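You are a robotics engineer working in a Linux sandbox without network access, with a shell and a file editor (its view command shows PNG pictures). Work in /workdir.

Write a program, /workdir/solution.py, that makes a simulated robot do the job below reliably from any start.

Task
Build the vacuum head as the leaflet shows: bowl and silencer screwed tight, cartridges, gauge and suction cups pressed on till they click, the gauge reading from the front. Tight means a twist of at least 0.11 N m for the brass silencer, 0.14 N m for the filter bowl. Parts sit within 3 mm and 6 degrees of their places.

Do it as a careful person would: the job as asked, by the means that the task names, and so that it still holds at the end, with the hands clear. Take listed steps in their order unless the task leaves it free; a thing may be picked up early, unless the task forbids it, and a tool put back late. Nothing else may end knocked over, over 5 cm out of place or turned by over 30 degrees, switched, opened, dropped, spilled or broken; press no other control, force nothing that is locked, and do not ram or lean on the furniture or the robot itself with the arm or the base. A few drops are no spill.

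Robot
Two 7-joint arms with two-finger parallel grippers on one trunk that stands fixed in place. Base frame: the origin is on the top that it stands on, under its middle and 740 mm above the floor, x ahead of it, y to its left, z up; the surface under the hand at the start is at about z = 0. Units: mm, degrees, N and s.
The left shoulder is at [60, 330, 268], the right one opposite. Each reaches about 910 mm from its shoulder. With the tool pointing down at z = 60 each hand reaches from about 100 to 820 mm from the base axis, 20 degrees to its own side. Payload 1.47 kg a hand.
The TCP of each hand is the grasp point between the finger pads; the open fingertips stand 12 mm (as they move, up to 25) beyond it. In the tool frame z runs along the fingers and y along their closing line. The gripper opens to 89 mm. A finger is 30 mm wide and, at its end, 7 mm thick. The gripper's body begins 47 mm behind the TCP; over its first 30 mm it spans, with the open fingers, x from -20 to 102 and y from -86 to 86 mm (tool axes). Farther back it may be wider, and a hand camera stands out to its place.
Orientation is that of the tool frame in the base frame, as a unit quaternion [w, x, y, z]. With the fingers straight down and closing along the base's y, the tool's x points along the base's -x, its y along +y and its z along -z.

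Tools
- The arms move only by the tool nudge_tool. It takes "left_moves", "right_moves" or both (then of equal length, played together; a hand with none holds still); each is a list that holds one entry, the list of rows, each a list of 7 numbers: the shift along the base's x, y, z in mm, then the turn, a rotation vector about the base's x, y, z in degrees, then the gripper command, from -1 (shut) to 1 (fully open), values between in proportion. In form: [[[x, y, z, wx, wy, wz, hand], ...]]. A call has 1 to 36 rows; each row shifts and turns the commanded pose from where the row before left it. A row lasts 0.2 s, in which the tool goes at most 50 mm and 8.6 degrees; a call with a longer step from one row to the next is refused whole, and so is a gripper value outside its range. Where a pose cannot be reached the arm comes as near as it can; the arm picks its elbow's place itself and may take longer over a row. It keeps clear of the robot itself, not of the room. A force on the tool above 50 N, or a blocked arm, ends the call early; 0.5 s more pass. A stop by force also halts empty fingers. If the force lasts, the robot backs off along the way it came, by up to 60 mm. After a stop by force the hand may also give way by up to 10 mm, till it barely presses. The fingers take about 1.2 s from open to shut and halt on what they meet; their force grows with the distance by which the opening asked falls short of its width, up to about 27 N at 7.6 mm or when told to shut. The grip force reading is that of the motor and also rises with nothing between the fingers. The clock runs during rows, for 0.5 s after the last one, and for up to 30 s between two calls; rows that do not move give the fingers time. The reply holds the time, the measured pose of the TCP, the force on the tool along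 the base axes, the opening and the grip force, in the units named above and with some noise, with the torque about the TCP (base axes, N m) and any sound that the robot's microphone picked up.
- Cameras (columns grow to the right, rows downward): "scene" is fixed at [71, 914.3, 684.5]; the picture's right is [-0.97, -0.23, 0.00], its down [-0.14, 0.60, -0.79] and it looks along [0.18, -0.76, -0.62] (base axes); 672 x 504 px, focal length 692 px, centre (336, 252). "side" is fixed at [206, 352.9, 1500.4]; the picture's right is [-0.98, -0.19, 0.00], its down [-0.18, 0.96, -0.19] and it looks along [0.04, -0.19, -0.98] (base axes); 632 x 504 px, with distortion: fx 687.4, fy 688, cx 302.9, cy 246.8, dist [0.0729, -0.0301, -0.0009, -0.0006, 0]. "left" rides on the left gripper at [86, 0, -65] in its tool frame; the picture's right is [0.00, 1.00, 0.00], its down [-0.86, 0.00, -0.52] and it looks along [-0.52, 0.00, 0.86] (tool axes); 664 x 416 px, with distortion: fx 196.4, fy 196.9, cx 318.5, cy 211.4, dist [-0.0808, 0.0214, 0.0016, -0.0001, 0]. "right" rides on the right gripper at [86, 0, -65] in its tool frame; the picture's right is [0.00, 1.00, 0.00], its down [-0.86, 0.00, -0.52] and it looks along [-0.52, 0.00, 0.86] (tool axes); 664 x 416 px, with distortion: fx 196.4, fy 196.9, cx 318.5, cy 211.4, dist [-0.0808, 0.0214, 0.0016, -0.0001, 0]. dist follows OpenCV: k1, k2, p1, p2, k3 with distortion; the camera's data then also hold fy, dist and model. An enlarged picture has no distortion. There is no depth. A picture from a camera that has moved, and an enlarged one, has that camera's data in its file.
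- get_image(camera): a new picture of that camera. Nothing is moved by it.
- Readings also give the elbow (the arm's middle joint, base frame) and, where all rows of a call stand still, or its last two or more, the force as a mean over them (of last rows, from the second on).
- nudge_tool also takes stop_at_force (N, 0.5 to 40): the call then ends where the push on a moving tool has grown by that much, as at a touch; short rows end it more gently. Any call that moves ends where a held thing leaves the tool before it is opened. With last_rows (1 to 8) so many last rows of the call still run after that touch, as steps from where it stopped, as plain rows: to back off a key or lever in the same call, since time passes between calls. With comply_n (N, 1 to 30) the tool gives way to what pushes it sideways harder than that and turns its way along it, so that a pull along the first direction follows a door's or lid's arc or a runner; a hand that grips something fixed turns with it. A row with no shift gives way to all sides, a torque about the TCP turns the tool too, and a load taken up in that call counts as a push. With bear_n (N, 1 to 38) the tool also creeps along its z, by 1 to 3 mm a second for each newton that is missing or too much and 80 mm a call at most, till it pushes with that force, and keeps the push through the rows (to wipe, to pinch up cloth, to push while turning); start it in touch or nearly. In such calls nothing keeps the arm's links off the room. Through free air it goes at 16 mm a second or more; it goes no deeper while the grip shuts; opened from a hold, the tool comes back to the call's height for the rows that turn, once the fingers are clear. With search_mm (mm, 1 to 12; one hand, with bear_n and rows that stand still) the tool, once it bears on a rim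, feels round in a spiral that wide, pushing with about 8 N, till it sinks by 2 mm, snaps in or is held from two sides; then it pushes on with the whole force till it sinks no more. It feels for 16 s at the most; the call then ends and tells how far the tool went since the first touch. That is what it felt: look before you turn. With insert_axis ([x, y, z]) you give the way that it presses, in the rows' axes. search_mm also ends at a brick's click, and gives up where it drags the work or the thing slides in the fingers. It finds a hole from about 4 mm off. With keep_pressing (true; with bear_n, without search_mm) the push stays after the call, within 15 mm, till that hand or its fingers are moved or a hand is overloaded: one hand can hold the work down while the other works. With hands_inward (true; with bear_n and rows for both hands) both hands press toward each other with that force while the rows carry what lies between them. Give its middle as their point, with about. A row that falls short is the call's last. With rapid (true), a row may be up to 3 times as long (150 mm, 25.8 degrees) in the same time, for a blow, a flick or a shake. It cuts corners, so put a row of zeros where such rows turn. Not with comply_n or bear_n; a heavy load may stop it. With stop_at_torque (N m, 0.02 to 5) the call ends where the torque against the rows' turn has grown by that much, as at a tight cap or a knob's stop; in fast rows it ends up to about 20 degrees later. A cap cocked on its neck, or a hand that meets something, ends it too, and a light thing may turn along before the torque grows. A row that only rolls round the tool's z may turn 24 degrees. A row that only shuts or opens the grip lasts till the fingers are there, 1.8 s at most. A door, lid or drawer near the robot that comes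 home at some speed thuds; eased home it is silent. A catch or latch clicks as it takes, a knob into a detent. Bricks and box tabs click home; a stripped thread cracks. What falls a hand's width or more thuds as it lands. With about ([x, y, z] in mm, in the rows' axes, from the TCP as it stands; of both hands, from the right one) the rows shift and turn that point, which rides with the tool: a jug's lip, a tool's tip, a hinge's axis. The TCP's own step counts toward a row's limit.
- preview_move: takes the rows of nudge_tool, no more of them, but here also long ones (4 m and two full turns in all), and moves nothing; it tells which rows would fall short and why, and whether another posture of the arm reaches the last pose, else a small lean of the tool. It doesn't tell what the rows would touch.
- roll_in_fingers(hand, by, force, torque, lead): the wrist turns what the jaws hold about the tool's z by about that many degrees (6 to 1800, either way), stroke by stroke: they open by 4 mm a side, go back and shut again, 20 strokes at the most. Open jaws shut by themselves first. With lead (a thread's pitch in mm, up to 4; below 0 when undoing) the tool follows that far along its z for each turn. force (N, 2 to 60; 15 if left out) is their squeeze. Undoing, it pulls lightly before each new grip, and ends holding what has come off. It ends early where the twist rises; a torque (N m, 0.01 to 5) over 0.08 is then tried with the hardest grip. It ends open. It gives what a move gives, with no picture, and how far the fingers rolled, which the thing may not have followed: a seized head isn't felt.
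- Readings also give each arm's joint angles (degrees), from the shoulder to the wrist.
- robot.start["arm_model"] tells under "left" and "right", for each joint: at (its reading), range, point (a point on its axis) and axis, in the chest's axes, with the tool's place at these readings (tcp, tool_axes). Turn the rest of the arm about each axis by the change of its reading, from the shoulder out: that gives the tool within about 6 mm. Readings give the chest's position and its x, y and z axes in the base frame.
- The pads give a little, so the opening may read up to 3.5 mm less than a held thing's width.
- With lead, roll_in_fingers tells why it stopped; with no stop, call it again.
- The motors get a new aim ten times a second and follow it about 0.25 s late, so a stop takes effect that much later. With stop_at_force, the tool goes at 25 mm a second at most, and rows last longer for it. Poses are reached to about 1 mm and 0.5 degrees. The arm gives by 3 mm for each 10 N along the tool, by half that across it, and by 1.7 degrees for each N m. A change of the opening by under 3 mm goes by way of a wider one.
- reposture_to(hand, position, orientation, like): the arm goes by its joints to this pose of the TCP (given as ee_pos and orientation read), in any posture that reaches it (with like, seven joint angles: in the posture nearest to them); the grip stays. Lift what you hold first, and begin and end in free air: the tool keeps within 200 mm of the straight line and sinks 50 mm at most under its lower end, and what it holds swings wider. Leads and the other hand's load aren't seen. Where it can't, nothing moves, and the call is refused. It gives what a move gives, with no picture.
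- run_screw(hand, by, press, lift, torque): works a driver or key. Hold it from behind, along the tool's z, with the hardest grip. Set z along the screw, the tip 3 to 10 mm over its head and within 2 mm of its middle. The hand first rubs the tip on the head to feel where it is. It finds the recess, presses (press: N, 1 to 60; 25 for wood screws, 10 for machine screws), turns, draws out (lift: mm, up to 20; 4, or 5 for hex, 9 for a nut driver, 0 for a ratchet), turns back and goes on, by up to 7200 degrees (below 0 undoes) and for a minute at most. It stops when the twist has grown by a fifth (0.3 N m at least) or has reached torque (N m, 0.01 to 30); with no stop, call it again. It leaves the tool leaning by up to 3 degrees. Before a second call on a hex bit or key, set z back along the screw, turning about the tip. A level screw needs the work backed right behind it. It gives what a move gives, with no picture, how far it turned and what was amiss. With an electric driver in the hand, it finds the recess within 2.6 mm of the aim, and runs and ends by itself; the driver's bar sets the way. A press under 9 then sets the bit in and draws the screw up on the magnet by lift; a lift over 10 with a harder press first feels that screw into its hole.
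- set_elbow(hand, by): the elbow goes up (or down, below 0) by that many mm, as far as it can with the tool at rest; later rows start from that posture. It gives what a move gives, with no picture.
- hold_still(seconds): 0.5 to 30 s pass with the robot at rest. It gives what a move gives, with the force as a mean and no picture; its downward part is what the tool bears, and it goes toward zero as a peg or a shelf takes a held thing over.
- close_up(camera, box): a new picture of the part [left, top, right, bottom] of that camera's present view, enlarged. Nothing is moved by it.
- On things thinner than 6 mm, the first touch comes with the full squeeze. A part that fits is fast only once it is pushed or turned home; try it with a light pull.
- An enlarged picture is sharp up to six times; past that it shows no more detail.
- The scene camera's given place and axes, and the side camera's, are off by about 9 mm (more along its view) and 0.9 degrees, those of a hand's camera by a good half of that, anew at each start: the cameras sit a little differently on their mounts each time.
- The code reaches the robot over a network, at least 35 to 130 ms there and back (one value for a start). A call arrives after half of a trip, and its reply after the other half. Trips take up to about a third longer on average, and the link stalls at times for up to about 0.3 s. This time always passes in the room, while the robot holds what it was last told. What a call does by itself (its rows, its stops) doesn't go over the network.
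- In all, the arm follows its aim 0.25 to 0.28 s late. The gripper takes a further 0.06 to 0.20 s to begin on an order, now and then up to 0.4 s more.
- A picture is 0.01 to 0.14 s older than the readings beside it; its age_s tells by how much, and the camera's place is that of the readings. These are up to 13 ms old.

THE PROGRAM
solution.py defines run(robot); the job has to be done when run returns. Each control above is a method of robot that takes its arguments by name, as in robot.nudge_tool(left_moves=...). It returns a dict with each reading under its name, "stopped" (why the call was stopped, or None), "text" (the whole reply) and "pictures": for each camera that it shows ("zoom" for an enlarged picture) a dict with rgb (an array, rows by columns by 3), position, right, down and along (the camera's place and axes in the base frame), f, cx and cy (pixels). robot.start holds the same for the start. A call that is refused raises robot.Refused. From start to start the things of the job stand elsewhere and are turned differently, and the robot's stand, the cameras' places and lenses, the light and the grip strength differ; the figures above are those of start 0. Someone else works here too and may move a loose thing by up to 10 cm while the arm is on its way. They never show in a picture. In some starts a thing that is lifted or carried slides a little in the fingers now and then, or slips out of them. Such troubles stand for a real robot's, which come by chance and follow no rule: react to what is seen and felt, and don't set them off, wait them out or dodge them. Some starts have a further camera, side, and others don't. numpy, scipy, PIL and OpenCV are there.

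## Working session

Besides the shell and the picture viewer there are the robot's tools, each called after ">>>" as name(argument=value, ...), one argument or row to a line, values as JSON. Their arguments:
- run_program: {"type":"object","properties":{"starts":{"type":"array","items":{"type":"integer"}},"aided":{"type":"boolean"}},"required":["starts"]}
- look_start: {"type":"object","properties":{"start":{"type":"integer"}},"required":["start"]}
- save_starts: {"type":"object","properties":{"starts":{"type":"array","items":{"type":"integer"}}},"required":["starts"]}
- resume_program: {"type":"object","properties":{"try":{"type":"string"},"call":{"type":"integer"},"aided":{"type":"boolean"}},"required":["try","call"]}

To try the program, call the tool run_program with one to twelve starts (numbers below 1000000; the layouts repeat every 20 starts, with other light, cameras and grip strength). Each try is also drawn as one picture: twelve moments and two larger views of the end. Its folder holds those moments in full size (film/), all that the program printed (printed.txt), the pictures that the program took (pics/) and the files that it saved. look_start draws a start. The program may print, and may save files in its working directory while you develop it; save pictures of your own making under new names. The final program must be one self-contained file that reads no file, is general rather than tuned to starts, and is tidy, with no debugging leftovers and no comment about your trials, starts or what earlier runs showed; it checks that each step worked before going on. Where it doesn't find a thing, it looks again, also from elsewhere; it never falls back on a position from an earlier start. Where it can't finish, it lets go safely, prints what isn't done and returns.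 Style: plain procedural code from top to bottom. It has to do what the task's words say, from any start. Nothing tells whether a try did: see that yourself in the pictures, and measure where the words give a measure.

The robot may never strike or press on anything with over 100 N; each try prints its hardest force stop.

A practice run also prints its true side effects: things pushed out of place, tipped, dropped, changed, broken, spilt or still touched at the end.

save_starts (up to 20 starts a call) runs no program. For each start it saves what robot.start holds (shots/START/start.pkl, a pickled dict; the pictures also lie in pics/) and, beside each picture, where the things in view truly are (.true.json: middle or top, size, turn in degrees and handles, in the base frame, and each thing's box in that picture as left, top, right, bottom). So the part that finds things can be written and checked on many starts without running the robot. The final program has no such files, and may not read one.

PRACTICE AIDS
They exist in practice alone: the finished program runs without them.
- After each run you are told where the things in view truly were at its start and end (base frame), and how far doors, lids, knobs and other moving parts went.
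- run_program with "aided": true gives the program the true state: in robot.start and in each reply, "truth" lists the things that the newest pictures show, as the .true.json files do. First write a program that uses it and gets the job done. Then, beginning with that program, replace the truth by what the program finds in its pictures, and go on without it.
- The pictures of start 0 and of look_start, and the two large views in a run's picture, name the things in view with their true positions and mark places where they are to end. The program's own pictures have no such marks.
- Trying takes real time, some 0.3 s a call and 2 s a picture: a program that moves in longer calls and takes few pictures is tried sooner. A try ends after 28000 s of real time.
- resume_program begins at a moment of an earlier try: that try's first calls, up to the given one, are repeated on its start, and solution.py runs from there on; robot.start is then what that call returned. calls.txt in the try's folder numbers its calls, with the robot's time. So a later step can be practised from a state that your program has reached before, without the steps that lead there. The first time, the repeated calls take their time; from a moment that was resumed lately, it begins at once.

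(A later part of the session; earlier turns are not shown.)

```bash
cd /workdir && cat src/45_finding.py src/50_travel.py src/55_survey.py
```

```text
# ---------------------------------------------------------------- finding parts in a picture

SURE, LIKELY = 0.62, 0.4  # how well a part has to match a picture
RACKED = {CARTRIDGE: 4.0, GAUGE: 4.0, SILENCER: 10.0}  # the height of a foot in the rack


def floor_at(spot):
    return BLOCK_TOP if distances([block_prism()], spot * [1, 1, 0]) < 0 else 0.0


def floors_under(view, seed, kind, tilt):
    """The heights at which a part seen at this pixel may rest: table, rack hole or block."""
    floors = [z for z in (0.0, BLOCK_TOP) if floor_at(on_plane(view, seed, z + 20.0)) == z]
    if tilt == 0 and kind in RACKED and distances([rack_prism()], on_plane(view, seed, 40.0) * [1, 1, 0]) < 6.0:
        floors.append(RACKED[kind])
    return floors


def at_rest(kind, spot, yaw=0.0, tilt=0.0, floor=0.0):
    """A part's pose as it rests with its middle over the spot."""
    pose = frame(yaw=yaw, tilt=tilt)
    pose[:2, 3] = spot[:2] - pose[:2, 2] * kind.height / 2
    pose[2, 3] = floor - (kind.rims[0] @ pose[2, :3]).min()
    return pose


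def lowest_z(kind, pose):
    return apply(pose, kind.rims[0])[:, 2].min()


def eye_in(view, pose):
    return apply(np.linalg.inv(pose), camera_pose(view)[0][:3, 3])


def seen_outline(view, kind, pose, prisms=None):
    """The part's edge points in its own frame, with their pixels and normals, and the share in sight."""
    points, tangents = outline(kind, eye_in(view, pose))
    open_to_view = np.ones(len(points), bool) if prisms is None else ~hidden(view, apply(pose, points), prisms)
    points, tangents = points[open_to_view], tangents[open_to_view]
    return (points, *picture_normals(view, apply(pose, points), tangents @ pose[:3, :3].T), open_to_view.mean())


def colour_match(view, kind, pose, shifts, prisms=None):
    """For each shift in the picture, the share of the part's surface that has the right colour."""
    points, normals, colours = kind.skin
    eye = eye_in(view, pose)
    facing = (unit(eye - points) * normals).sum(1) - 0.25
    seen = (facing > 0) & ~shaded(kind, points, eye)
    if prisms is not None:
        seen[seen] = ~hidden(view, apply(pose, points[seen]), prisms)
    pixels, colours, facing = project(view, apply(pose, points[seen])), colours[seen], facing[seen]
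    right = np.zeros(len(shifts))
    for colour in set(colours):
        right += nearest(colour_mask(view, colour), pixels[colours == colour] + shifts[:, None]) @ facing[colours == colour]
    return right / max(facing.sum(), 1.0)


def blur_for(view, pose, mm):
    return max(float(round(mm * pixels_per_mm(view, pose[:3, 3]))), 1.0)


def edge_matches(view, kind, pose, prisms, shifts, blur):
    """From 0 to 1 for each shift of the part: how much of its outline in sight the picture shows."""
    points, pixels, normals, _ = seen_outline(view, kind, pose, prisms)
    neighbours = (np.linalg.norm(pixels - pixels[:, None], axis=2) < 2.5 * pixels_per_mm(view, pose[:3, 3])).sum(1)
    edges = edge_strength(view, project(view, apply(pose, points) + shifts[:, None]), normals, blur_for(view, pose, blur))
    return edges @ (1.0 / neighbours) / max((1.0 / neighbours).sum(), 4.0)


def edge_match(view, kind, pose, prisms):
    return edge_matches(view, kind, pose, prisms, np.zeros((1, 3)), 0.4)[0]


def likeness(view, kind, pose, prisms):
    """From 0 to 1: how well the picture shows such a part at this pose, by edges and colours."""
    in_sight = seen_outline(view, kind, pose, prisms)[3]
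    return (edge_match(view, kind, pose, prisms) * colour_match(view, kind, pose, np.zeros((1, 2)), prisms)[0]
            * min(in_sight / 0.7, 1.0) * (in_sight > 0.25))


def grid(*axes):
    return np.stack(np.meshgrid(*axes), -1).reshape(-1, len(axes))


def leading(shifts, merits, count):
    """The few best shifts that lie well apart."""
    chosen = []
    for _ in range(count):
        chosen.append(shifts[merits.argmax()])
        merits = np.where(np.linalg.norm(shifts - chosen[-1], axis=1) < 2.5, -1.0, merits)
    return chosen


def fit_outline(views, kind, pose_of, spread, prisms, reaches=(3.0, 1.5, 1.0)):
    """The pose, out of the family pose_of(values), whose outline lies on the pictures' edges."""
    def misfit(trial):
        pose = pose_of(trial)
        return np.concatenate([((project(view, apply(pose, points)) - edges) * normals).sum(1) * weight
                               for view, points, edges, normals, weight in seen] + [trial / spread])

    values = np.zeros(len(spread))
    for reach in reaches:
        seen = []
        for view in views:
            points, pixels, normals, _ = seen_outline(view, kind, pose_of(values), prisms)
            scale = pixels_per_mm(view, pose_of(values)[:3, 3])
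            if len(points) >= 12:
                edges, weight = nearest_edges(view, pixels, normals, max(reach * scale, 1.5))
                seen.append((view, points, edges, normals, weight / scale))
        values = least_squares(misfit, values, loss="soft_l1", f_scale=0.3, max_nfev=12).x
    return pose_of(values)


def refined(view, kind, pose, prisms):
    """The resting part near this pose that fits the picture best."""
    spot, yaw, tilt = apply(pose, UP * kind.height / 2), yaw_of(pose), round(tilt_of(pose))
    floor = lowest_z(kind, pose)
    pose = fit_outline([view], kind, lambda v: at_rest(kind, spot + [v[0], v[1], 0], yaw + v[2], tilt, floor),
                       [5.0, 5.0, 100.0], prisms)
    return Part(kind=kind, pose=pose, score=likeness(view, kind, pose, prisms), dial=0.0)


def pinpointed(views, part):
    """The part's place, height included, from two pictures; its score is the poorer match of its edges."""
    kind, prisms, middle = part.kind, fixtures(), middle_of(part)
    shifts = grid(np.arange(-6.0, 6.1), np.arange(-6.0, 6.1), np.arange(-2.0, 6.1))
    merits = sum(edge_matches(view, kind, part.pose, prisms, shifts, 0.7) for view in views) - 0.01 * abs(shifts[:, 2])

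    def fitted_from(shift):
        pose = fit_outline(views, kind, lambda v: frame(middle + shift + v[:3], v[3]) @ frame(-middle) @ part.pose,
                           [3.0, 3.0, 3.0, 100.0], prisms, (1.5, 1.0))
        matches = [edge_match(view, kind, pose, prisms) for view in views]
        return sum(matches) - 0.01 * abs(pose[2, 3] - part.pose[2, 3]), min(matches), pose

    _, score, pose = max(map(fitted_from, leading(shifts, merits, 3)), key=lambda fit: fit[0])
    return Part(kind=kind, pose=pose, score=score, dial=part.dial)


def rough_match(view, kind, seed, yaw, tilt, floor):
    """The best place near the seed pixel for a part that lies this way, and how well it fits."""
    spot = on_plane(view, seed, floor + (0.7 * kind.height if tilt == 0 else kind.radius))
    pose = at_rest(kind, spot, yaw, tilt, floor)
    scale = pixels_per_mm(view, spot)
    shifts = square_of_shifts((40.0 if kind in BARS else 16.0) * scale, 1.6 * scale)
    colour = colour_match(view, kind, pose, shifts)
    some = np.argsort(-colour)[:120]
    _, pixels, normals, _ = seen_outline(view, kind, pose)
    blur = blur_for(view, pose, 1.5 if tilt % 180 else 1.0)
    match = colour[some] * edge_strength(view, pixels + shifts[some, None], normals, blur).mean(1)
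    moved = on_plane(view, project(view, spot) + shifts[some[match.argmax()]], spot[2])
    return match.max(), shifted(pose, moved - spot)


def can_be_there(part):
    """Whether the part stands in a hole of the rack, or rests clear of the fixtures."""
    floor, middle = lowest_z(part.kind, part.pose), middle_of(part)
    if 1.0 < floor < 20.0:
        holes = apply(cell.block, [[RACK_X, y, 0.0] for y in RACK_HOLES])
        return np.linalg.norm((holes - middle)[:, :2], axis=1).min() < 8.0
    return (abs(floor - floor_at(middle)) < 1.0 and middle[0] > 0.0
            and distances(fixtures(), apply(part.pose, part.kind.rims[0]) + 3.0 * UP).min() > -4.0)


def part_at(view, seed, kinds, prisms, found):
    """The part of these kinds, other than those found, that best explains the picture at the seed pixel."""
    ways = [(tilt > 0 or kind is BAR_ON_EDGE, kind, tilt, floor) for kind in kinds + [BAR_ON_EDGE] * (BAR in kinds)
            for tilt in kind.tilts for floor in floors_under(view, seed, kind, tilt)]
    best = None
    for fallen, kind, tilt, floor in sorted(ways, key=lambda way: way[0]):
        if fallen and best and best.score > SURE:
            break
        yaws = np.arange(0, 180, 5) if kind in BARS else np.arange(0, 360, 15) if tilt % 180 else [0]
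        matches = sorted((rough_match(view, kind, seed, yaw, tilt, floor) for yaw in yaws), key=lambda match: -match[0])
        for pose in [pose for fit, pose in matches[:3] if fit > 0.4 * LIKELY]:
            part = refined(view, kind, pose, prisms)
            part.score -= 0.04 * fallen + (0.15 if kind.key == "plain" else 0.05) * (floor == BLOCK_TOP)
            rivals = [other for other in found if other.score > part.score - 0.05]
            if part.score > (best.score if best else LIKELY) and can_be_there(part) and not overlaps(part, rivals):
                best = part
    return best


def dial_heading(view, pose):
    """Where the gauge's red needle points, about the gauge's own axis."""
    face = square_of_shifts(16.0, 0.2)
    face = face[np.linalg.norm(face, axis=1) < 16.0]
    pixels = project(view, apply(pose, np.column_stack([face, np.full(len(face), GAUGE.height)])))
    colours = view.rgb.astype(np.float32)
    redness = sample(colours[..., 0], pixels) - sample(colours[..., 1], pixels)
    redness -= np.median(redness)
    weights = np.maximum(redness - 0.4 * redness.max(), 1e-9)
    along = np.linalg.eigh(np.cov(face.T, aweights=weights))[1][:, 1]
    return heading(along * np.sign(along @ (weights @ face)))


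def seeds_in(mask, scale):
    """The pixels round which the mask is thickest."""
    amount = cv2.GaussianBlur(mask.astype(np.float32), (0, 0), 6.0 * scale, borderType=cv2.BORDER_CONSTANT)
    peaks = (amount > 0.2) & (amount >= cv2.dilate(amount, np.ones((int(20 * scale) | 1,) * 2)))
    return list(cv2.connectedComponentsWithStats(peaks.astype(np.uint8))[3][1:])


def parts_in(view, kinds):
    """All loose parts of these kinds that the picture shows."""
    prisms, found = fixtures(), []
    ignored = paint(view, furniture() + [prism_of(part) for part in cell.fitted], 2.0)
    fittings = paint(view, [rack_prism(), prism(cell.block, RACK_X, 0, 17, 123, 0, 5),
                            prism(cell.block, 0, 0, 65, 186, 0, 5)], 2.0)
    block = paint(view, [block_prism()], 2.0)
    scale = pixels_per_mm(view, on_plane(view, np.array(view.rgb.shape[1::-1]) / 2, 20.0))
    for key in dict.fromkeys(kind.key for kind in kinds):
        mask, seeds, tried = colour_mask(view, key) & ~ignored, [], []
        if key == "plain":
            mask &= np.where(block, colour_mask(view, "bright"), ~fittings)
            seeds.append(project(view, apply(cell.block, [RACK_X, RACK_HOLES[3], 36.0])))
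        for _ in range(2):  # the second time for parts that touch one found the first time
            for seed in seeds + seeds_in(mask & ~paint(view, [prism_of(part) for part in found], 1.0), scale):
                spot = on_plane(view, seed, 20.0)
                taken = found and distances([prism_of(part) for part in found], spot * [1, 1, 0]) < 0
                if not (taken or any(np.linalg.norm(seed - old) < 8.0 * scale for old in tried) or spot[0] < 0
                        or abs(spot[1]) > 900 or hidden(view, (spot + 35 * UP)[None], furniture())[0]):
                    tried.append(seed)
                    part = part_at(view, seed, [kind for kind in kinds if kind.key == key], prisms, found)
                    found += [part] if part else []
    return distinct(found)


def overlaps(part, others):
    return bool(others) and distances([prism_of(other) for other in others], middle_of(part) * [1, 1, 0]) < 4.0


def distinct(parts):
    """Of parts that would take up the same room, the best seen."""
    kept = []
    for part in sorted(parts, key=lambda part: -part.score):
        if not overlaps(part, kept):
            kept.append(part)
    return kept


# ---------------------------------------------------------------- moving about

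def obstacles(but=None):
    return fixtures() + [prism_of(part) for part in cell.parts if part is not but]


def clear_route(hand, start, goal, gap, load=None, but=None):
    """The lowest route on which the hand, and the part that it holds, pass well over everything."""
    points = hand_points(gap)[::3]
    if load:
        points = np.concatenate([points, apply(load.held, load.kind.rims[0][::4])])
    prisms = obstacles(but) if cell.leaflet is not None else None
    for height in (125.0, 170.0, 215.0, 265.0, 320.0) if prisms else (215.0,):
        poses = route(hand, start, goal, height, 30.0 if load else 42.0)
        level_part = [pose for pose in poses if pose[2, 3] > height - 1.0]
        if not prisms:
            return poses
        room = np.array([distances(prisms, apply(pose, points)).min() for pose in level_part])
        at_ends = min(distances(prisms, apply(at_height(end, 320.0), points)).min() for end in (start, goal))
        if room.min() > min(22.0, at_ends - 1.0):
            break
    return poses


def travel(hand, goal, gap=None):
    """Moves the hand to the goal over all that stands on the table."""
    load = cell.holding[hand]
    opening = load.width if load else max(cell.gap[hand], gap or 0.0)
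    if not follow(hand, clear_route(hand, cell.aim[hand], goal, opening, load), gap):
        raise Trouble("the %s arm was stopped: %s" % (hand, cell.reply["stopped"]))
    if np.linalg.norm(measured(hand)[:3, 3] - goal[:3, 3]) > 10.0:
        cell.tangled.add(hand)
        raise Trouble("the %s arm fell short" % hand)
    lift_elbow(hand)


def rest_pose(hand):
    outward = 60.0 * SIDE[hand]
    return tool_frame(cell.shoulder[hand] * [1, 1, 0] + 300.0 * level(outward) + UP * 215.0, outward)


def untangle(hand):
    """Takes the arm by its joints to its plain posture, high up at its own side."""
    glide(hand, at_height(cell.aim[hand], 350.0), 20.0)
    high = at_height(rest_pose(hand), 350.0)
    x, y, z, w = map(float, Rotation.from_matrix(high[:3, :3]).as_quat())
    cell.tangled.discard(hand)
    command("reposture_to", hand=hand, position=[*map(float, high[:3, 3])], orientation=[w, x, y, z],
            like=[-60.0, -35.0, 0.0, 130.0, 0.0, 85.0, 0.0])
    cell.aim[hand] = measured(hand)


def park(hand):
    """Takes the arm out to its own side."""
    if np.linalg.norm((cell.aim[hand] - rest_pose(hand))[:2, 3]) > 20.0:
        try:
            travel(hand, rest_pose(hand))
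        except Trouble:
            untangle(hand)


def work_with(hand):
    """Sends the other arm aside and takes the block's place as this arm has measured it."""
    park(OTHER[hand])
    cell.hand, cell.block = hand, cell.block_for.get(hand, cell.block)


def viewpoint(hand, spot, height, yaw):
    """The pose nearest to this one, fingers down, that the arm takes with ease."""
    out = (spot - cell.shoulder[hand]) * [1, 1, 0]
    radius = np.clip(np.linalg.norm(out), 250.0, 740.0 - 0.38 * height)
    return tool_frame(cell.shoulder[hand] * [1, 1, 0] + radius * unit(out) + UP * height,
                      heading(out) + np.clip(wrap(yaw - heading(out)), -135.0, 135.0))


# ---------------------------------------------------------------- looking round

STOCK = {ELEMENT: 1, SILENCER: 1, BOWL: 1, CARTRIDGE: 2, GAUGE: 1, SLEEVE: 4, BAR: 2, CUP: 4}
LOOKOUTS = ((-30, 30), (-30, 300), (70, 90), (-170, 140), (120, 330), (-170, 360), (0, 520))


def find_block():
    """Sets the block's rough pose from the first pictures, or else from new ones."""
    score, block = max((block_in(view_of(hand, cell.lens[hand])) for hand in HANDS), key=lambda found: found[0])
    for hand, y in [(hand, y * SIDE[hand]) for y in (0.0, 250.0, 480.0) for hand in HANDS]:
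        if score > 0.6:
            break
        work_with(hand)
        travel(hand, viewpoint(hand, np.array([380.0, y, 0.0]), 350.0, 90.0 * SIDE[hand]))
        score, block = block_in(look(hand, np.array([380.0, y, 0.0]), 300.0))
    if score <= 0.6:
        raise Trouble("the block was not found")
    cell.block = block


def calibrate(hand):
    """Looks at the block's rings from four sides to learn the camera's mounting and the block's pose."""
    for more in (0.0, 25.0):
        views = []
        for y, height, turn in ((0, 150, -120), (-110, 165, -40), (0, 250, 40), (110, 165, 120)):
            spot = apply(cell.block, [0, -y * SIDE[hand], 0])
            yaw = heading(spot - cell.shoulder[hand]) - SIDE[hand] * (turn - more)
            travel(hand, viewpoint(hand, spot, height + more, yaw))
            views.append(look(hand, apply(cell.block, UP * BLOCK_TOP), 105.0))
        cell.mount_error[hand] = np.zeros(7)
        block, agreeing = fit_rings(views, cell.block)
        if agreeing > 0.75:
            cell.block = cell.block_for[hand] = block
            return
    raise Trouble("the block's rings were not made out")


def overview(hand, spot, height=340.0, turn=0.0):
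    """A wide picture of the table round the spot."""
    work_with(hand)
    travel(hand, viewpoint(hand, spot, height, (90.0 - turn) * SIDE[hand]), FULL_GAP)
    return look(hand, apply(measured(hand), [10.0, 0.0, height]), 0.69 * height)


def lookout(hand, x, y):
    return apply(cell.block, [x, y * SIDE[hand], 0.0])


def still_loose(kind):
    in_hand = [load for load in cell.holding.values() if load]
    return STOCK[kind] - sum(part.kind is kind for part in cell.fitted + in_hand)


def known(kind):
    return [part for part in cell.parts if part.kind.name == kind.name]


def take_stock(view):
    """Brings the list of loose parts up to date with a picture; gives those that it shows."""
    shown, unseen = parts_in(view, [kind for kind in KINDS if still_loose(kind)]), []
    for part in cell.parts:
        others = fixtures() + [prism_of(other) for other in cell.parts if other is not part]
        in_sight = seen_outline(view, part.kind, part.pose, others)[3]
        again = refined(view, part.kind, part.pose, others) if in_sight > 0.25 else None
        if again and again.score > 0.9 * LIKELY:
            part.pose, part.score = again.pose, again.score + 0.06  # it yields only to a clearly better reading
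            shown.append(part)
        elif in_sight < 0.8 or again.score > 0.6 * LIKELY:
            unseen.append(part)
    shown = distinct(shown)
    cell.parts = sorted(shown + [part for part in unseen if not overlaps(part, shown)],
                        key=lambda part: -part.score - (0.3 if part.score > SURE else 0.05) * (part in shown))
    cell.parts = [part for kind in KINDS for part in known(kind)[:still_loose(kind)]]
    for part in shown:
        if part.kind is GAUGE:
            part.dial = dial_heading(view, part.pose)
    return shown


def search(kinds, near=None):
    """Looks from one place after another, first round where a part was last, till all of these kinds are seen."""
    hands = sorted(HANDS, key=lambda hand: hand != cell.hand)
    looks = [] if near is None else [(cell.hand, near, 340.0, 0.0), (cell.hand, near, 230.0, 170.0),
                                     (cell.hand, near, 230.0, 60.0)]
    looks += [(hand, lookout(hand, *spot), 340.0, 70.0 * (cell.searches % 3))
              for some in (LOOKOUTS[:2], LOOKOUTS[2:]) for hand in hands for spot in some]
    for place in looks:
        if all(sum(part.score > LIKELY + 0.05 for part in known(kind)) >= still_loose(kind) for kind in kinds):
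            return
        take_stock(overview(*place))
    cell.searches += 1


def look_round():
    """Finds the block, the leaflet and the loose parts."""
    find_block()
    views = []
    for hand in ("right", "left"):
        work_with(hand)
        calibrate(hand)
        views += [overview(hand, lookout(hand, *spot)) for spot in LOOKOUTS[:2]]
    cell.leaflet = find_leaflet(views)
    for view in views:
        take_stock(view)
    search(KINDS)
```

```bash
cd /workdir && cat src/60_planning.py src/70_handling.py
```

```text
# ---------------------------------------------------------------- choosing a grip

SLACK = 14.0  # how much wider than a part the fingers come down where there is room


def grip_on(kind, tilt, pitch, aside=0.0, depth=8.0, slack=SLACK, by_ends=False, cost=0.0):
    """A grip at this pitch on a part that rests at this tilt; held is the part's pose in the tool frame."""
    pose, width = at_rest(kind, np.zeros(3), 90.0 * by_ends, tilt), kind.height if by_ends else kind.width
    hold = apply(pose, UP * (kind.height / 2 if by_ends else kind.hold)) + [aside, 0.0, 0.0]
    corner = -12.0 * np.clip(pitch / 45.0, -1, 1)
    tool = tool_frame([0, 0, 0], 0.0, pitch)
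    lift = (15.0 - abs(corner)) * abs(np.sin(np.radians(pitch))) - min(depth, hold[2] - 2.0)
    tool[:3, 3] = hold - apply(tool, [corner, 0.0, finger_reach(width)]) + UP * lift
    return SimpleNamespace(held=np.linalg.inv(tool) @ pose, width=width, opening=width + slack,
                           cost=cost + (SLACK - slack) / 2)


def grips_between(kind, from_tilt, to_tilt):
    """The grips for a move from one way of resting to another, the plainest first."""
    slacks, lying = (SLACK, SLACK / 2), from_tilt if from_tilt % 180 else to_tilt
    if kind is BAR:
        grips = [grip_on(kind, 0.0, pitch, aside, slack=slack, cost=(aside / 14.0) ** 2)
                 for pitch in (0, 15, -15, 30, -30) for aside in (0, 20, -20, 38, -38) for slack in slacks]
    elif lying % 180 == 0:
        grips = [grip_on(kind, lying, pitch, aside, slack=slack, cost=abs(aside) / 3.0)
                 for pitch in (0, 15, -15, 30, -30) for aside in (0, 9, -9) for slack in slacks]
    elif from_tilt != to_tilt:
        grips = [grip_on(kind, side * lying, pitch, -side * back, 14.0, cost=back / 3.0)
                 for side in (1, -1) for pitch in (45, -45, 40, -40, 50, -50) for back in (0, 7, 13)]
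    else:
        grips = [grip_on(kind, side * lying, pitch, aside, depth, slack, by_ends,
                         7.0 - depth / 2 + abs(aside) / 3.0 + 4.0 * by_ends)
                 for side in (1, -1) for pitch in (0, 25, -25) for aside in (0, 9, -9) for depth in (14.0, 4.0)
                 for slack in slacks for by_ends in ((False, True) if abs(lying - 90) < 5 else (False,))]
    return sorted(grips, key=lambda grip: grip.cost)


def crowding(tool, points, prisms, least_room=2.5):
    """A cost for how near the hand comes to things; infinite if it would touch."""
    points = apply(tool, points)
    room = distances(prisms, points)
    if room.min() < least_room or points[:, 2].min() < 1.0:
        return np.inf
    near = np.maximum(14.0 - room, 0.0) ** 2
    return near.max() / 20.0 + near.sum() / 500.0


def camera_at(hand, tool):
    return (tool @ cell.camera_in_tool[hand])[:3, 3]


def strain(hand, tool):
    """A cost for how near the arm comes to the ends of its range and to the other arm; infinite beyond them."""
    arm, longest = posture(hand, tool), posture(hand, at_height(tool, max(tool[2, 3] + 50.0, 190.0))).span
    if (arm.span < 115.0 or longest > 645.0 or abs(arm.last_joint) > 170.0
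            or distances(furniture()[:2], arm.wrist) < 55.0):
        return np.inf
    apart = np.linalg.norm((camera_at(hand, tool) - cell.shoulder[OTHER[hand]])[:2])
    return ((max(220.0 - arm.span, 0.0) / 30.0) ** 2 + (max(longest - 580.0, 0.0) / 30.0) ** 2
            + (max(abs(arm.last_joint) - 100.0, 0.0) / 25.0) ** 2 + (max(160.0 - apart, 0.0) / 18.0) ** 2
            + abs(yaw_and_pitch(tool)[1]) / 12.0)


def bad_record(tool):
    """A cost for each time that something went wrong with the hand about here."""
    return 6.0 * sum(np.linalg.norm(tool[:3, 3] - bad[:3, 3]) < 25.0 and np.linalg.norm(turn_between(tool, bad)) < 25.0
                     for bad in cell.bad_grips)


def stances(kind, pose, grip, prisms, spins=None):
    """The ways to have the hand at a part with this grip: (spin about its axis, tool pose, cost for each hand)."""
    if spins is None:
        spins = (0, 180) if kind is BAR or abs(pose[2, 2]) < 0.99 else range(0, 360, 15)
    points, middle = hand_points(grip.opening), apply(pose, UP * kind.height / 2)
    prisms = prisms[:1] + [p for p in prisms if distances([p], middle * [1, 1, 0]) < 260.0]
    found = []
    for spin in spins:
        tool = pose @ frame(yaw=spin) @ np.linalg.inv(grip.held)
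        cost = crowding(tool, points, prisms) if tool[2, 2] < -0.6 and abs(tool[2, 1]) < 0.1 else np.inf
        if cost < np.inf:
            sight = np.linspace(middle, camera_at(cell.hand, tool), 12)[3:]
            cost += bad_record(tool) + 3.0 * (distances(prisms, sight).min() < 0)
            found.append((spin, tool, {hand: cost + strain(hand, tool) for hand in HANDS}))
    return [stance for stance in found if min(stance[2].values()) < np.inf]


def moves_for(part, goals, to_seat=False):
    """Ways to take the part to one of the goals; on its seat, the gauge must read from the front."""
    kind, prisms, moves = part.kind, obstacles(but=part), []
    aligned = to_seat and kind is GAUGE
    for grip in grips_between(kind, abs(round(tilt_of(part.pose))), abs(round(tilt_of(goals[0])))):
        if grip.cost and moves and grip.cost + 3.0 > min(move.cost for move in moves):
            break
        picks = stances(kind, part.pose, grip, prisms)
        for goal in goals if picks else []:
            places = None if aligned else stances(kind, goal, grip, prisms)
            for spin, grasp, pick_cost in picks:
                for goal_spin, release, place_cost in (
                        stances(kind, goal, grip, prisms, [spin + FRONT_DIAL - part.dial]) if aligned else places):
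                    turn = abs(wrap(heading(release[:3, 1]) - heading(grasp[:3, 1]))) / 200.0
                    way = np.linalg.norm(release[:3, 3] - grasp[:3, 3]) / 200.0
                    cost = grip.cost + turn + way + 10.0 * max(0.5 - part.score, 0.0)
                    moves += [SimpleNamespace(hand=hand, part=part, grip=grip, grasp=grasp, release=release,
                                              goal=goal @ frame(yaw=goal_spin), to_seat=to_seat,
                                              cost=cost + pick_cost[hand] + place_cost[hand] + 0.7 * (hand != cell.hand))
                              for hand in HANDS if pick_cost[hand] + place_cost[hand] < np.inf]
    return moves


def drags_for(part):
    """Ways to draw a bar into the open, or tip it flat, with the shut fingertips on its top."""
    prisms, points, moves = obstacles(but=part), hand_points(0.0), []
    top = middle_of(part) + UP * (part.kind.height / 2 + finger_reach(0.0))
    edges = apply(part.pose, part.kind.rims[0]) * [1, 1, 0] + UP * (middle_of(part)[2] + 3.0)
    for away in (35.0 * level(yaw_of(part.pose) + side) for side in (90.0, -90.0)):
        room = min(distances(prisms, edges + away).min(), 20.0)
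        for yaw in range(0, 360, 30):
            grasp, release = tool_frame(top, yaw), tool_frame(top + away, yaw)
            cost = crowding(grasp, points, prisms) + crowding(release, points, prisms) + bad_record(grasp) - room
            moves += [SimpleNamespace(hand=hand, part=part, grip=None, grasp=grasp, release=release, to_seat=False,
                                      cost=cost + strain(hand, grasp) + strain(hand, release)) for hand in HANDS]
    return [move for move in moves if move.cost < np.inf]


def over(tool):
    """The pose above a grip from which the part is looked at."""
    return shifted(tool, UP * 70.0)


def first_feasible(moves, entry=0.0):
    """The cheapest move that the robot says it can make; moves like one that it cannot are passed over."""
    moves = sorted(moves, key=lambda move: move.cost)
    for hand in dict.fromkeys(move.hand for move in moves):
        work_with(hand)
        failed = []
        for move in moves:
            if len(failed) >= 14:
                break
            if move.hand != hand or any(np.allclose(end[:3, :3], bad[:3, :3], atol=0.15) and np.allclose(end, bad, atol=12.0)
                                        for end in (move.grasp, move.release) for bad in failed):
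                continue
            way = clear_route(hand, cell.aim[hand], over(move.grasp), move.grip.opening if move.grip else 0.0)
            way += line(over(move.grasp), move.grasp, 25.0)
            if not reachable(hand, way):
                failed.append(move.grasp)
                continue
            if move.grip:
                hover, load = shifted(move.release, UP * (entry + HOVER)), load_of(move.part.kind, move.grip.held, 0.0)
                way += clear_route(hand, move.grasp, hover, move.grip.width, load, move.part)
            if reachable(hand, way + line(way[-1], move.release, 25.0)):
                return move
            failed.append(move.release)
    return None


def free_spots(seat, but=None):
    """A few roomy places on the table from which an arm can go on to the seat."""
    spots = grid(np.arange(180.0, 600.0, 30.0), np.arange(-450.0, 680.0, 30.0), [0.0])
    room = distances(obstacles(but), spots)
    reach = np.array([np.linalg.norm((spots - cell.shoulder[hand])[:, :2], axis=1) for hand in HANDS
                      if np.linalg.norm((seat[:3, 3] - cell.shoulder[hand])[:2]) < 670.0])
    cost = (np.linalg.norm(spots - seat[:3, 3], axis=1) + 5.0 * np.maximum(90.0 - room, 0.0)
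            + 1000.0 * ((room < 45.0) | ~((reach > 260.0) & (reach < 590.0)).any(0)))
    chosen = []
    for spot in spots[np.argsort(cost)]:
        if len(chosen) < 4 and all(np.linalg.norm(spot - other) > 130.0 for other in chosen):
            chosen.append(spot)
    return chosen


def resting_places(kind, tilt, spots, prisms):
    """Poses at these spots that are clear of all else and, if lying, let a hand stand the part up."""
    yaws = range(0, 360, 45) if tilt % 180 or kind is BAR else [0]
    poses = [at_rest(kind, spot, yaw, tilt) for spot in spots for yaw in yaws]
    raising = [grip for grip in grips_between(kind, tilt, 0) if grip.held[2, 2] < 0 and not grip.cost]
    return [pose for pose in poses if distances(prisms, apply(pose, kind.rims[0])).min() > 10.0
            and any(min(costs.values()) < 10.0 for grip in raising for _, _, costs in stances(kind, pose, grip, prisms))]


def move_aside(parts, seat, upright):
    """The best move of one of these parts to a free spot, where it then stands, or else lies."""
    moves = []
    for part in parts:
        kind, rests = part.kind, abs(round(tilt_of(part.pose)))
        if kind is not BAR_ON_EDGE and (rests < 180 if upright else rests > 0):
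            tilt = 0.0 if upright else rests if rests < 180 else kind.tilts[1]
            goals = resting_places(kind, tilt, free_spots(seat, part), obstacles(but=part))
            moves += moves_for(part, goals) if goals else []
    return first_feasible(moves)


def next_move(step):
    """Straight to the seat if that can be done; else to a free spot; else a neighbour has to make room."""
    seat, wanted = seat_of(step), known(step.kind)
    standing = [part for part in wanted if part.kind is step.kind and part.pose[2, 2] > 0.99]
    neighbours = [other for other in cell.parts if other not in wanted
                  and any(distances([prism_of(other)], middle_of(part) * [1, 1, 0]) < 70.0 for part in wanted)]
    return (first_feasible([move for part in standing for move in moves_for(part, [seat], True)], step.entry)
            or move_aside(wanted, seat, True) or move_aside(wanted, seat, False)
            or first_feasible([move for part in wanted if part.kind in BARS for move in drags_for(part)])
            or move_aside(neighbours, seat, True) or move_aside(neighbours, seat, False))


# ---------------------------------------------------------------- picking and placing

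HOVER = 8.0  # how far over its first touch a part is held for a last look
FRONT_DIAL = -135.0  # the needle's heading on the block when the gauge reads from the front


def grip_pose(part, tool, held):
    """The tool pose near this one that has the part in this grip."""
    spin = yaw_of(np.linalg.inv(part.pose) @ tool @ held)
    if part.kind is BAR or abs(part.pose[2, 2]) < 0.99:
        spin = 180.0 * round(spin / 180.0)
    return part.pose @ frame(yaw=spin) @ np.linalg.inv(held)


def look_at_part(hand, kind, pose):
    return look(hand, apply(pose, UP * kind.height / 2), 52.0 + kind.core[0] / 2)


def descend(hand, goal, kind):
    """Brings the open fingers down round a part, ready to stop at a touch."""
    if not glide(hand, goal, 4.0, stop_at_force=6.0):
        raise Trouble("the hand touched something on its way to the %s" % kind.name)
    settle(hand, goal)


def rise(hand, by):
    glide(hand, shifted(cell.aim[hand], UP * by), 12.0)


def load_of(kind, held, width):
    """A part in the fingers: its pose in the tool frame, its width there, and a gauge's needle."""
    return SimpleNamespace(kind=kind, held=held, width=width, dial=0.0)


def close_on(hand, kind, grip, pose):
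    """Shuts the fingers on the part at this pose and notes how it sits in them."""
    set_gap(hand, 0.0)
    if abs(finger_gap(hand) - grip.width) > 5.5:
        set_gap(hand, grip.opening)
        raise Trouble("the fingers did not close on the %s" % kind.name)
    held = np.linalg.inv(measured(hand)) @ pose
    held[1, 3] = grip.held[1, 3]
    cell.holding[hand] = load_of(kind, held, grip.width)


def look_down_on(move, gap):
    """Goes over the part and looks whether it is still as planned; gives the picture and the part as now seen."""
    travel(move.hand, over(move.grasp), gap)
    middle, axis = middle_of(move.part), move.part.pose[:3, 2]
    view = look(move.hand, middle, 85.0)
    for part in take_stock(view):
        if part.kind is move.part.kind and np.linalg.norm(middle_of(part) - middle) < 8.0 and part.pose[:3, 2] @ axis > 0.96:
            return view, part
    raise Trouble("the %s is not as it was" % move.part.kind.name)


def pick(move):
    """Looks at the part from above, comes down round it, looks again and grips it."""
    hand, grip, kind = move.hand, move.grip, move.part.kind
    above, part = look_down_on(move, grip.opening)
    grasp = grip_pose(part, move.grasp, grip.held)
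    if crowding(grasp, hand_points(grip.opening), obstacles(but=part), 0.5) == np.inf:
        raise Trouble("there is no room for that grip on the %s" % kind.name)
    glide(hand, over(grasp), 10.0)
    descend(hand, grasp, kind)
    near = pinpointed([above, look_at_part(hand, kind, part.pose)], part)
    cell.parts = [other for other in cell.parts if other is not part]
    if near.score < 0.8 * LIKELY:
        raise Trouble("the %s has moved" % kind.name)
    grasp = grip_pose(near, grasp, grip.held)
    settle(hand, grasp)
    close_on(hand, kind, grip, grasp @ grip.held)
    rise(hand, 40.0)


def drag(move):
    """Sets the shut fingertips lightly on the part and draws it along."""
    hand = move.hand
    _, part = look_down_on(move, 0.0)
    cell.parts.remove(part)
    if not glide(hand, shifted(move.grasp, UP * -6.0), 2.0, stop_at_force=2.0):
        away = (move.release - move.grasp)[:3, 3]
        glide(hand, shifted(cell.aim[hand], away), 2.5, bear_n=4.0)
    rise(hand, 65.0)


def has_part(hand):
    load = cell.holding[hand]
    return bool(load) and finger_gap(hand) > 0.4 * load.width


def slid_pose(view, load):
    """The held part's pose as the picture shows it; the farther it has slid, the better that has to fit."""
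    kind, prisms, pivot = load.kind, fixtures(), apply(load.held, UP * load.kind.hold)

    def slid(x, y, z, angle):
        return view.tool @ frame(pivot + [x, y, z], 0.0, angle) @ frame(-pivot) @ load.held

    def doubt(x, z, angle):
        return 0.012 * abs(x) + 0.003 * abs(z) + 0.006 * abs(angle)

    def fitted_from(start, spread):
        pose = fit_outline([view], kind, lambda values: slid(*(start + values)), spread, prisms, (1.5, 1.0))
        return edge_match(view, kind, pose, prisms) - doubt(*start[[0, 2, 3]]), pose

    unmoved, _ = fitted_from(np.zeros(4), [0.3, 3.0, 0.1, 0.1])
    slides = grid(np.arange(-10.0, 10.1), [-1.0, 0.0, 1.0], np.arange(-10.0, 20.1), [0.0])
    starts = []
    for angle in (0.0, 3.0, -3.0, 7.0, -7.0, 12.0, -12.0, 18.0, -18.0, 25.0, -25.0):
        merits = (edge_matches(view, kind, slid(0, 0, 0, angle), prisms, slides[:, :3] @ view.tool[:3, :3].T, 0.7)
                  - doubt(slides[:, 0], slides[:, 2], angle))
        starts.append((merits.max(), slides[merits.argmax()] + [0, 0, 0, angle]))
    starts = [start for _, start in starts[:1] + sorted(starts[1:], key=lambda start: start[0])[-3:]]
    score, pose = max((fitted_from(start, [0.5, 1.0, 1.0, 1.0]) for start in starts), key=lambda fit: fit[0])
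    if score < max(unmoved + 0.06, 0.3):
        return view.tool @ load.held
    return shifted(pose, -(np.linalg.inv(view.tool) @ pose - load.held)[1, 3] * view.tool[:3, 1])


def check_grip(hand):
    """Makes sure that the part is still in the fingers, and follows it if it has slid."""
    load = cell.holding[hand]
    if not has_part(hand):
        raise Trouble("the %s slipped out" % load.kind.name)
    view = look_at_part(hand, load.kind, measured(hand) @ load.held)
    pose = slid_pose(view, load)
    load.held = np.linalg.inv(view.tool) @ pose
    if load.kind is GAUGE:
        load.dial = dial_heading(view, pose)


def let_go(hand):
    """Opens the fingers a little and draws the hand up."""
    load, cell.holding[hand] = cell.holding[hand], None
    set_gap(hand, max(finger_gap(hand), load.width if load else 0.0) + SLACK - 2.0)
    rise(hand, 65.0)


def set_down(hand, goal):
    """Lowers the held part on to the table at this pose."""
    load = cell.holding[hand]
    travel(hand, shifted(goal @ np.linalg.inv(load.held), UP * 3 * HOVER))
    check_grip(hand)
    glide(hand, shifted(goal @ np.linalg.inv(load.held), UP * HOVER), 8.0)
    glide(hand, shifted(goal @ np.linalg.inv(load.held), UP * -4.0), 0.8, stop_at_force=3.0)
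    let_go(hand)
    take_stock(look(hand, goal[:3, 3] + UP * 15.0, 85.0))


def put_aside(hand):
    """Sets the held part down on a free spot nearby, standing if the grip allows it."""
    load, prisms = cell.holding[hand], obstacles()
    grip = SimpleNamespace(held=load.held, opening=load.width + SLACK)
    for tilt in load.kind.tilts[:2]:
        places = [(costs[hand], goal @ frame(yaw=spin))
                  for goal in resting_places(load.kind, tilt, free_spots(cell.aim[hand]), prisms)
                  for spin, _, costs in stances(load.kind, goal, grip, prisms) if costs[hand] < np.inf]
        if places:
            return set_down(hand, min(places, key=lambda place: place[0])[1])
    raise Trouble("there is no place for the %s" % load.kind.name)
```

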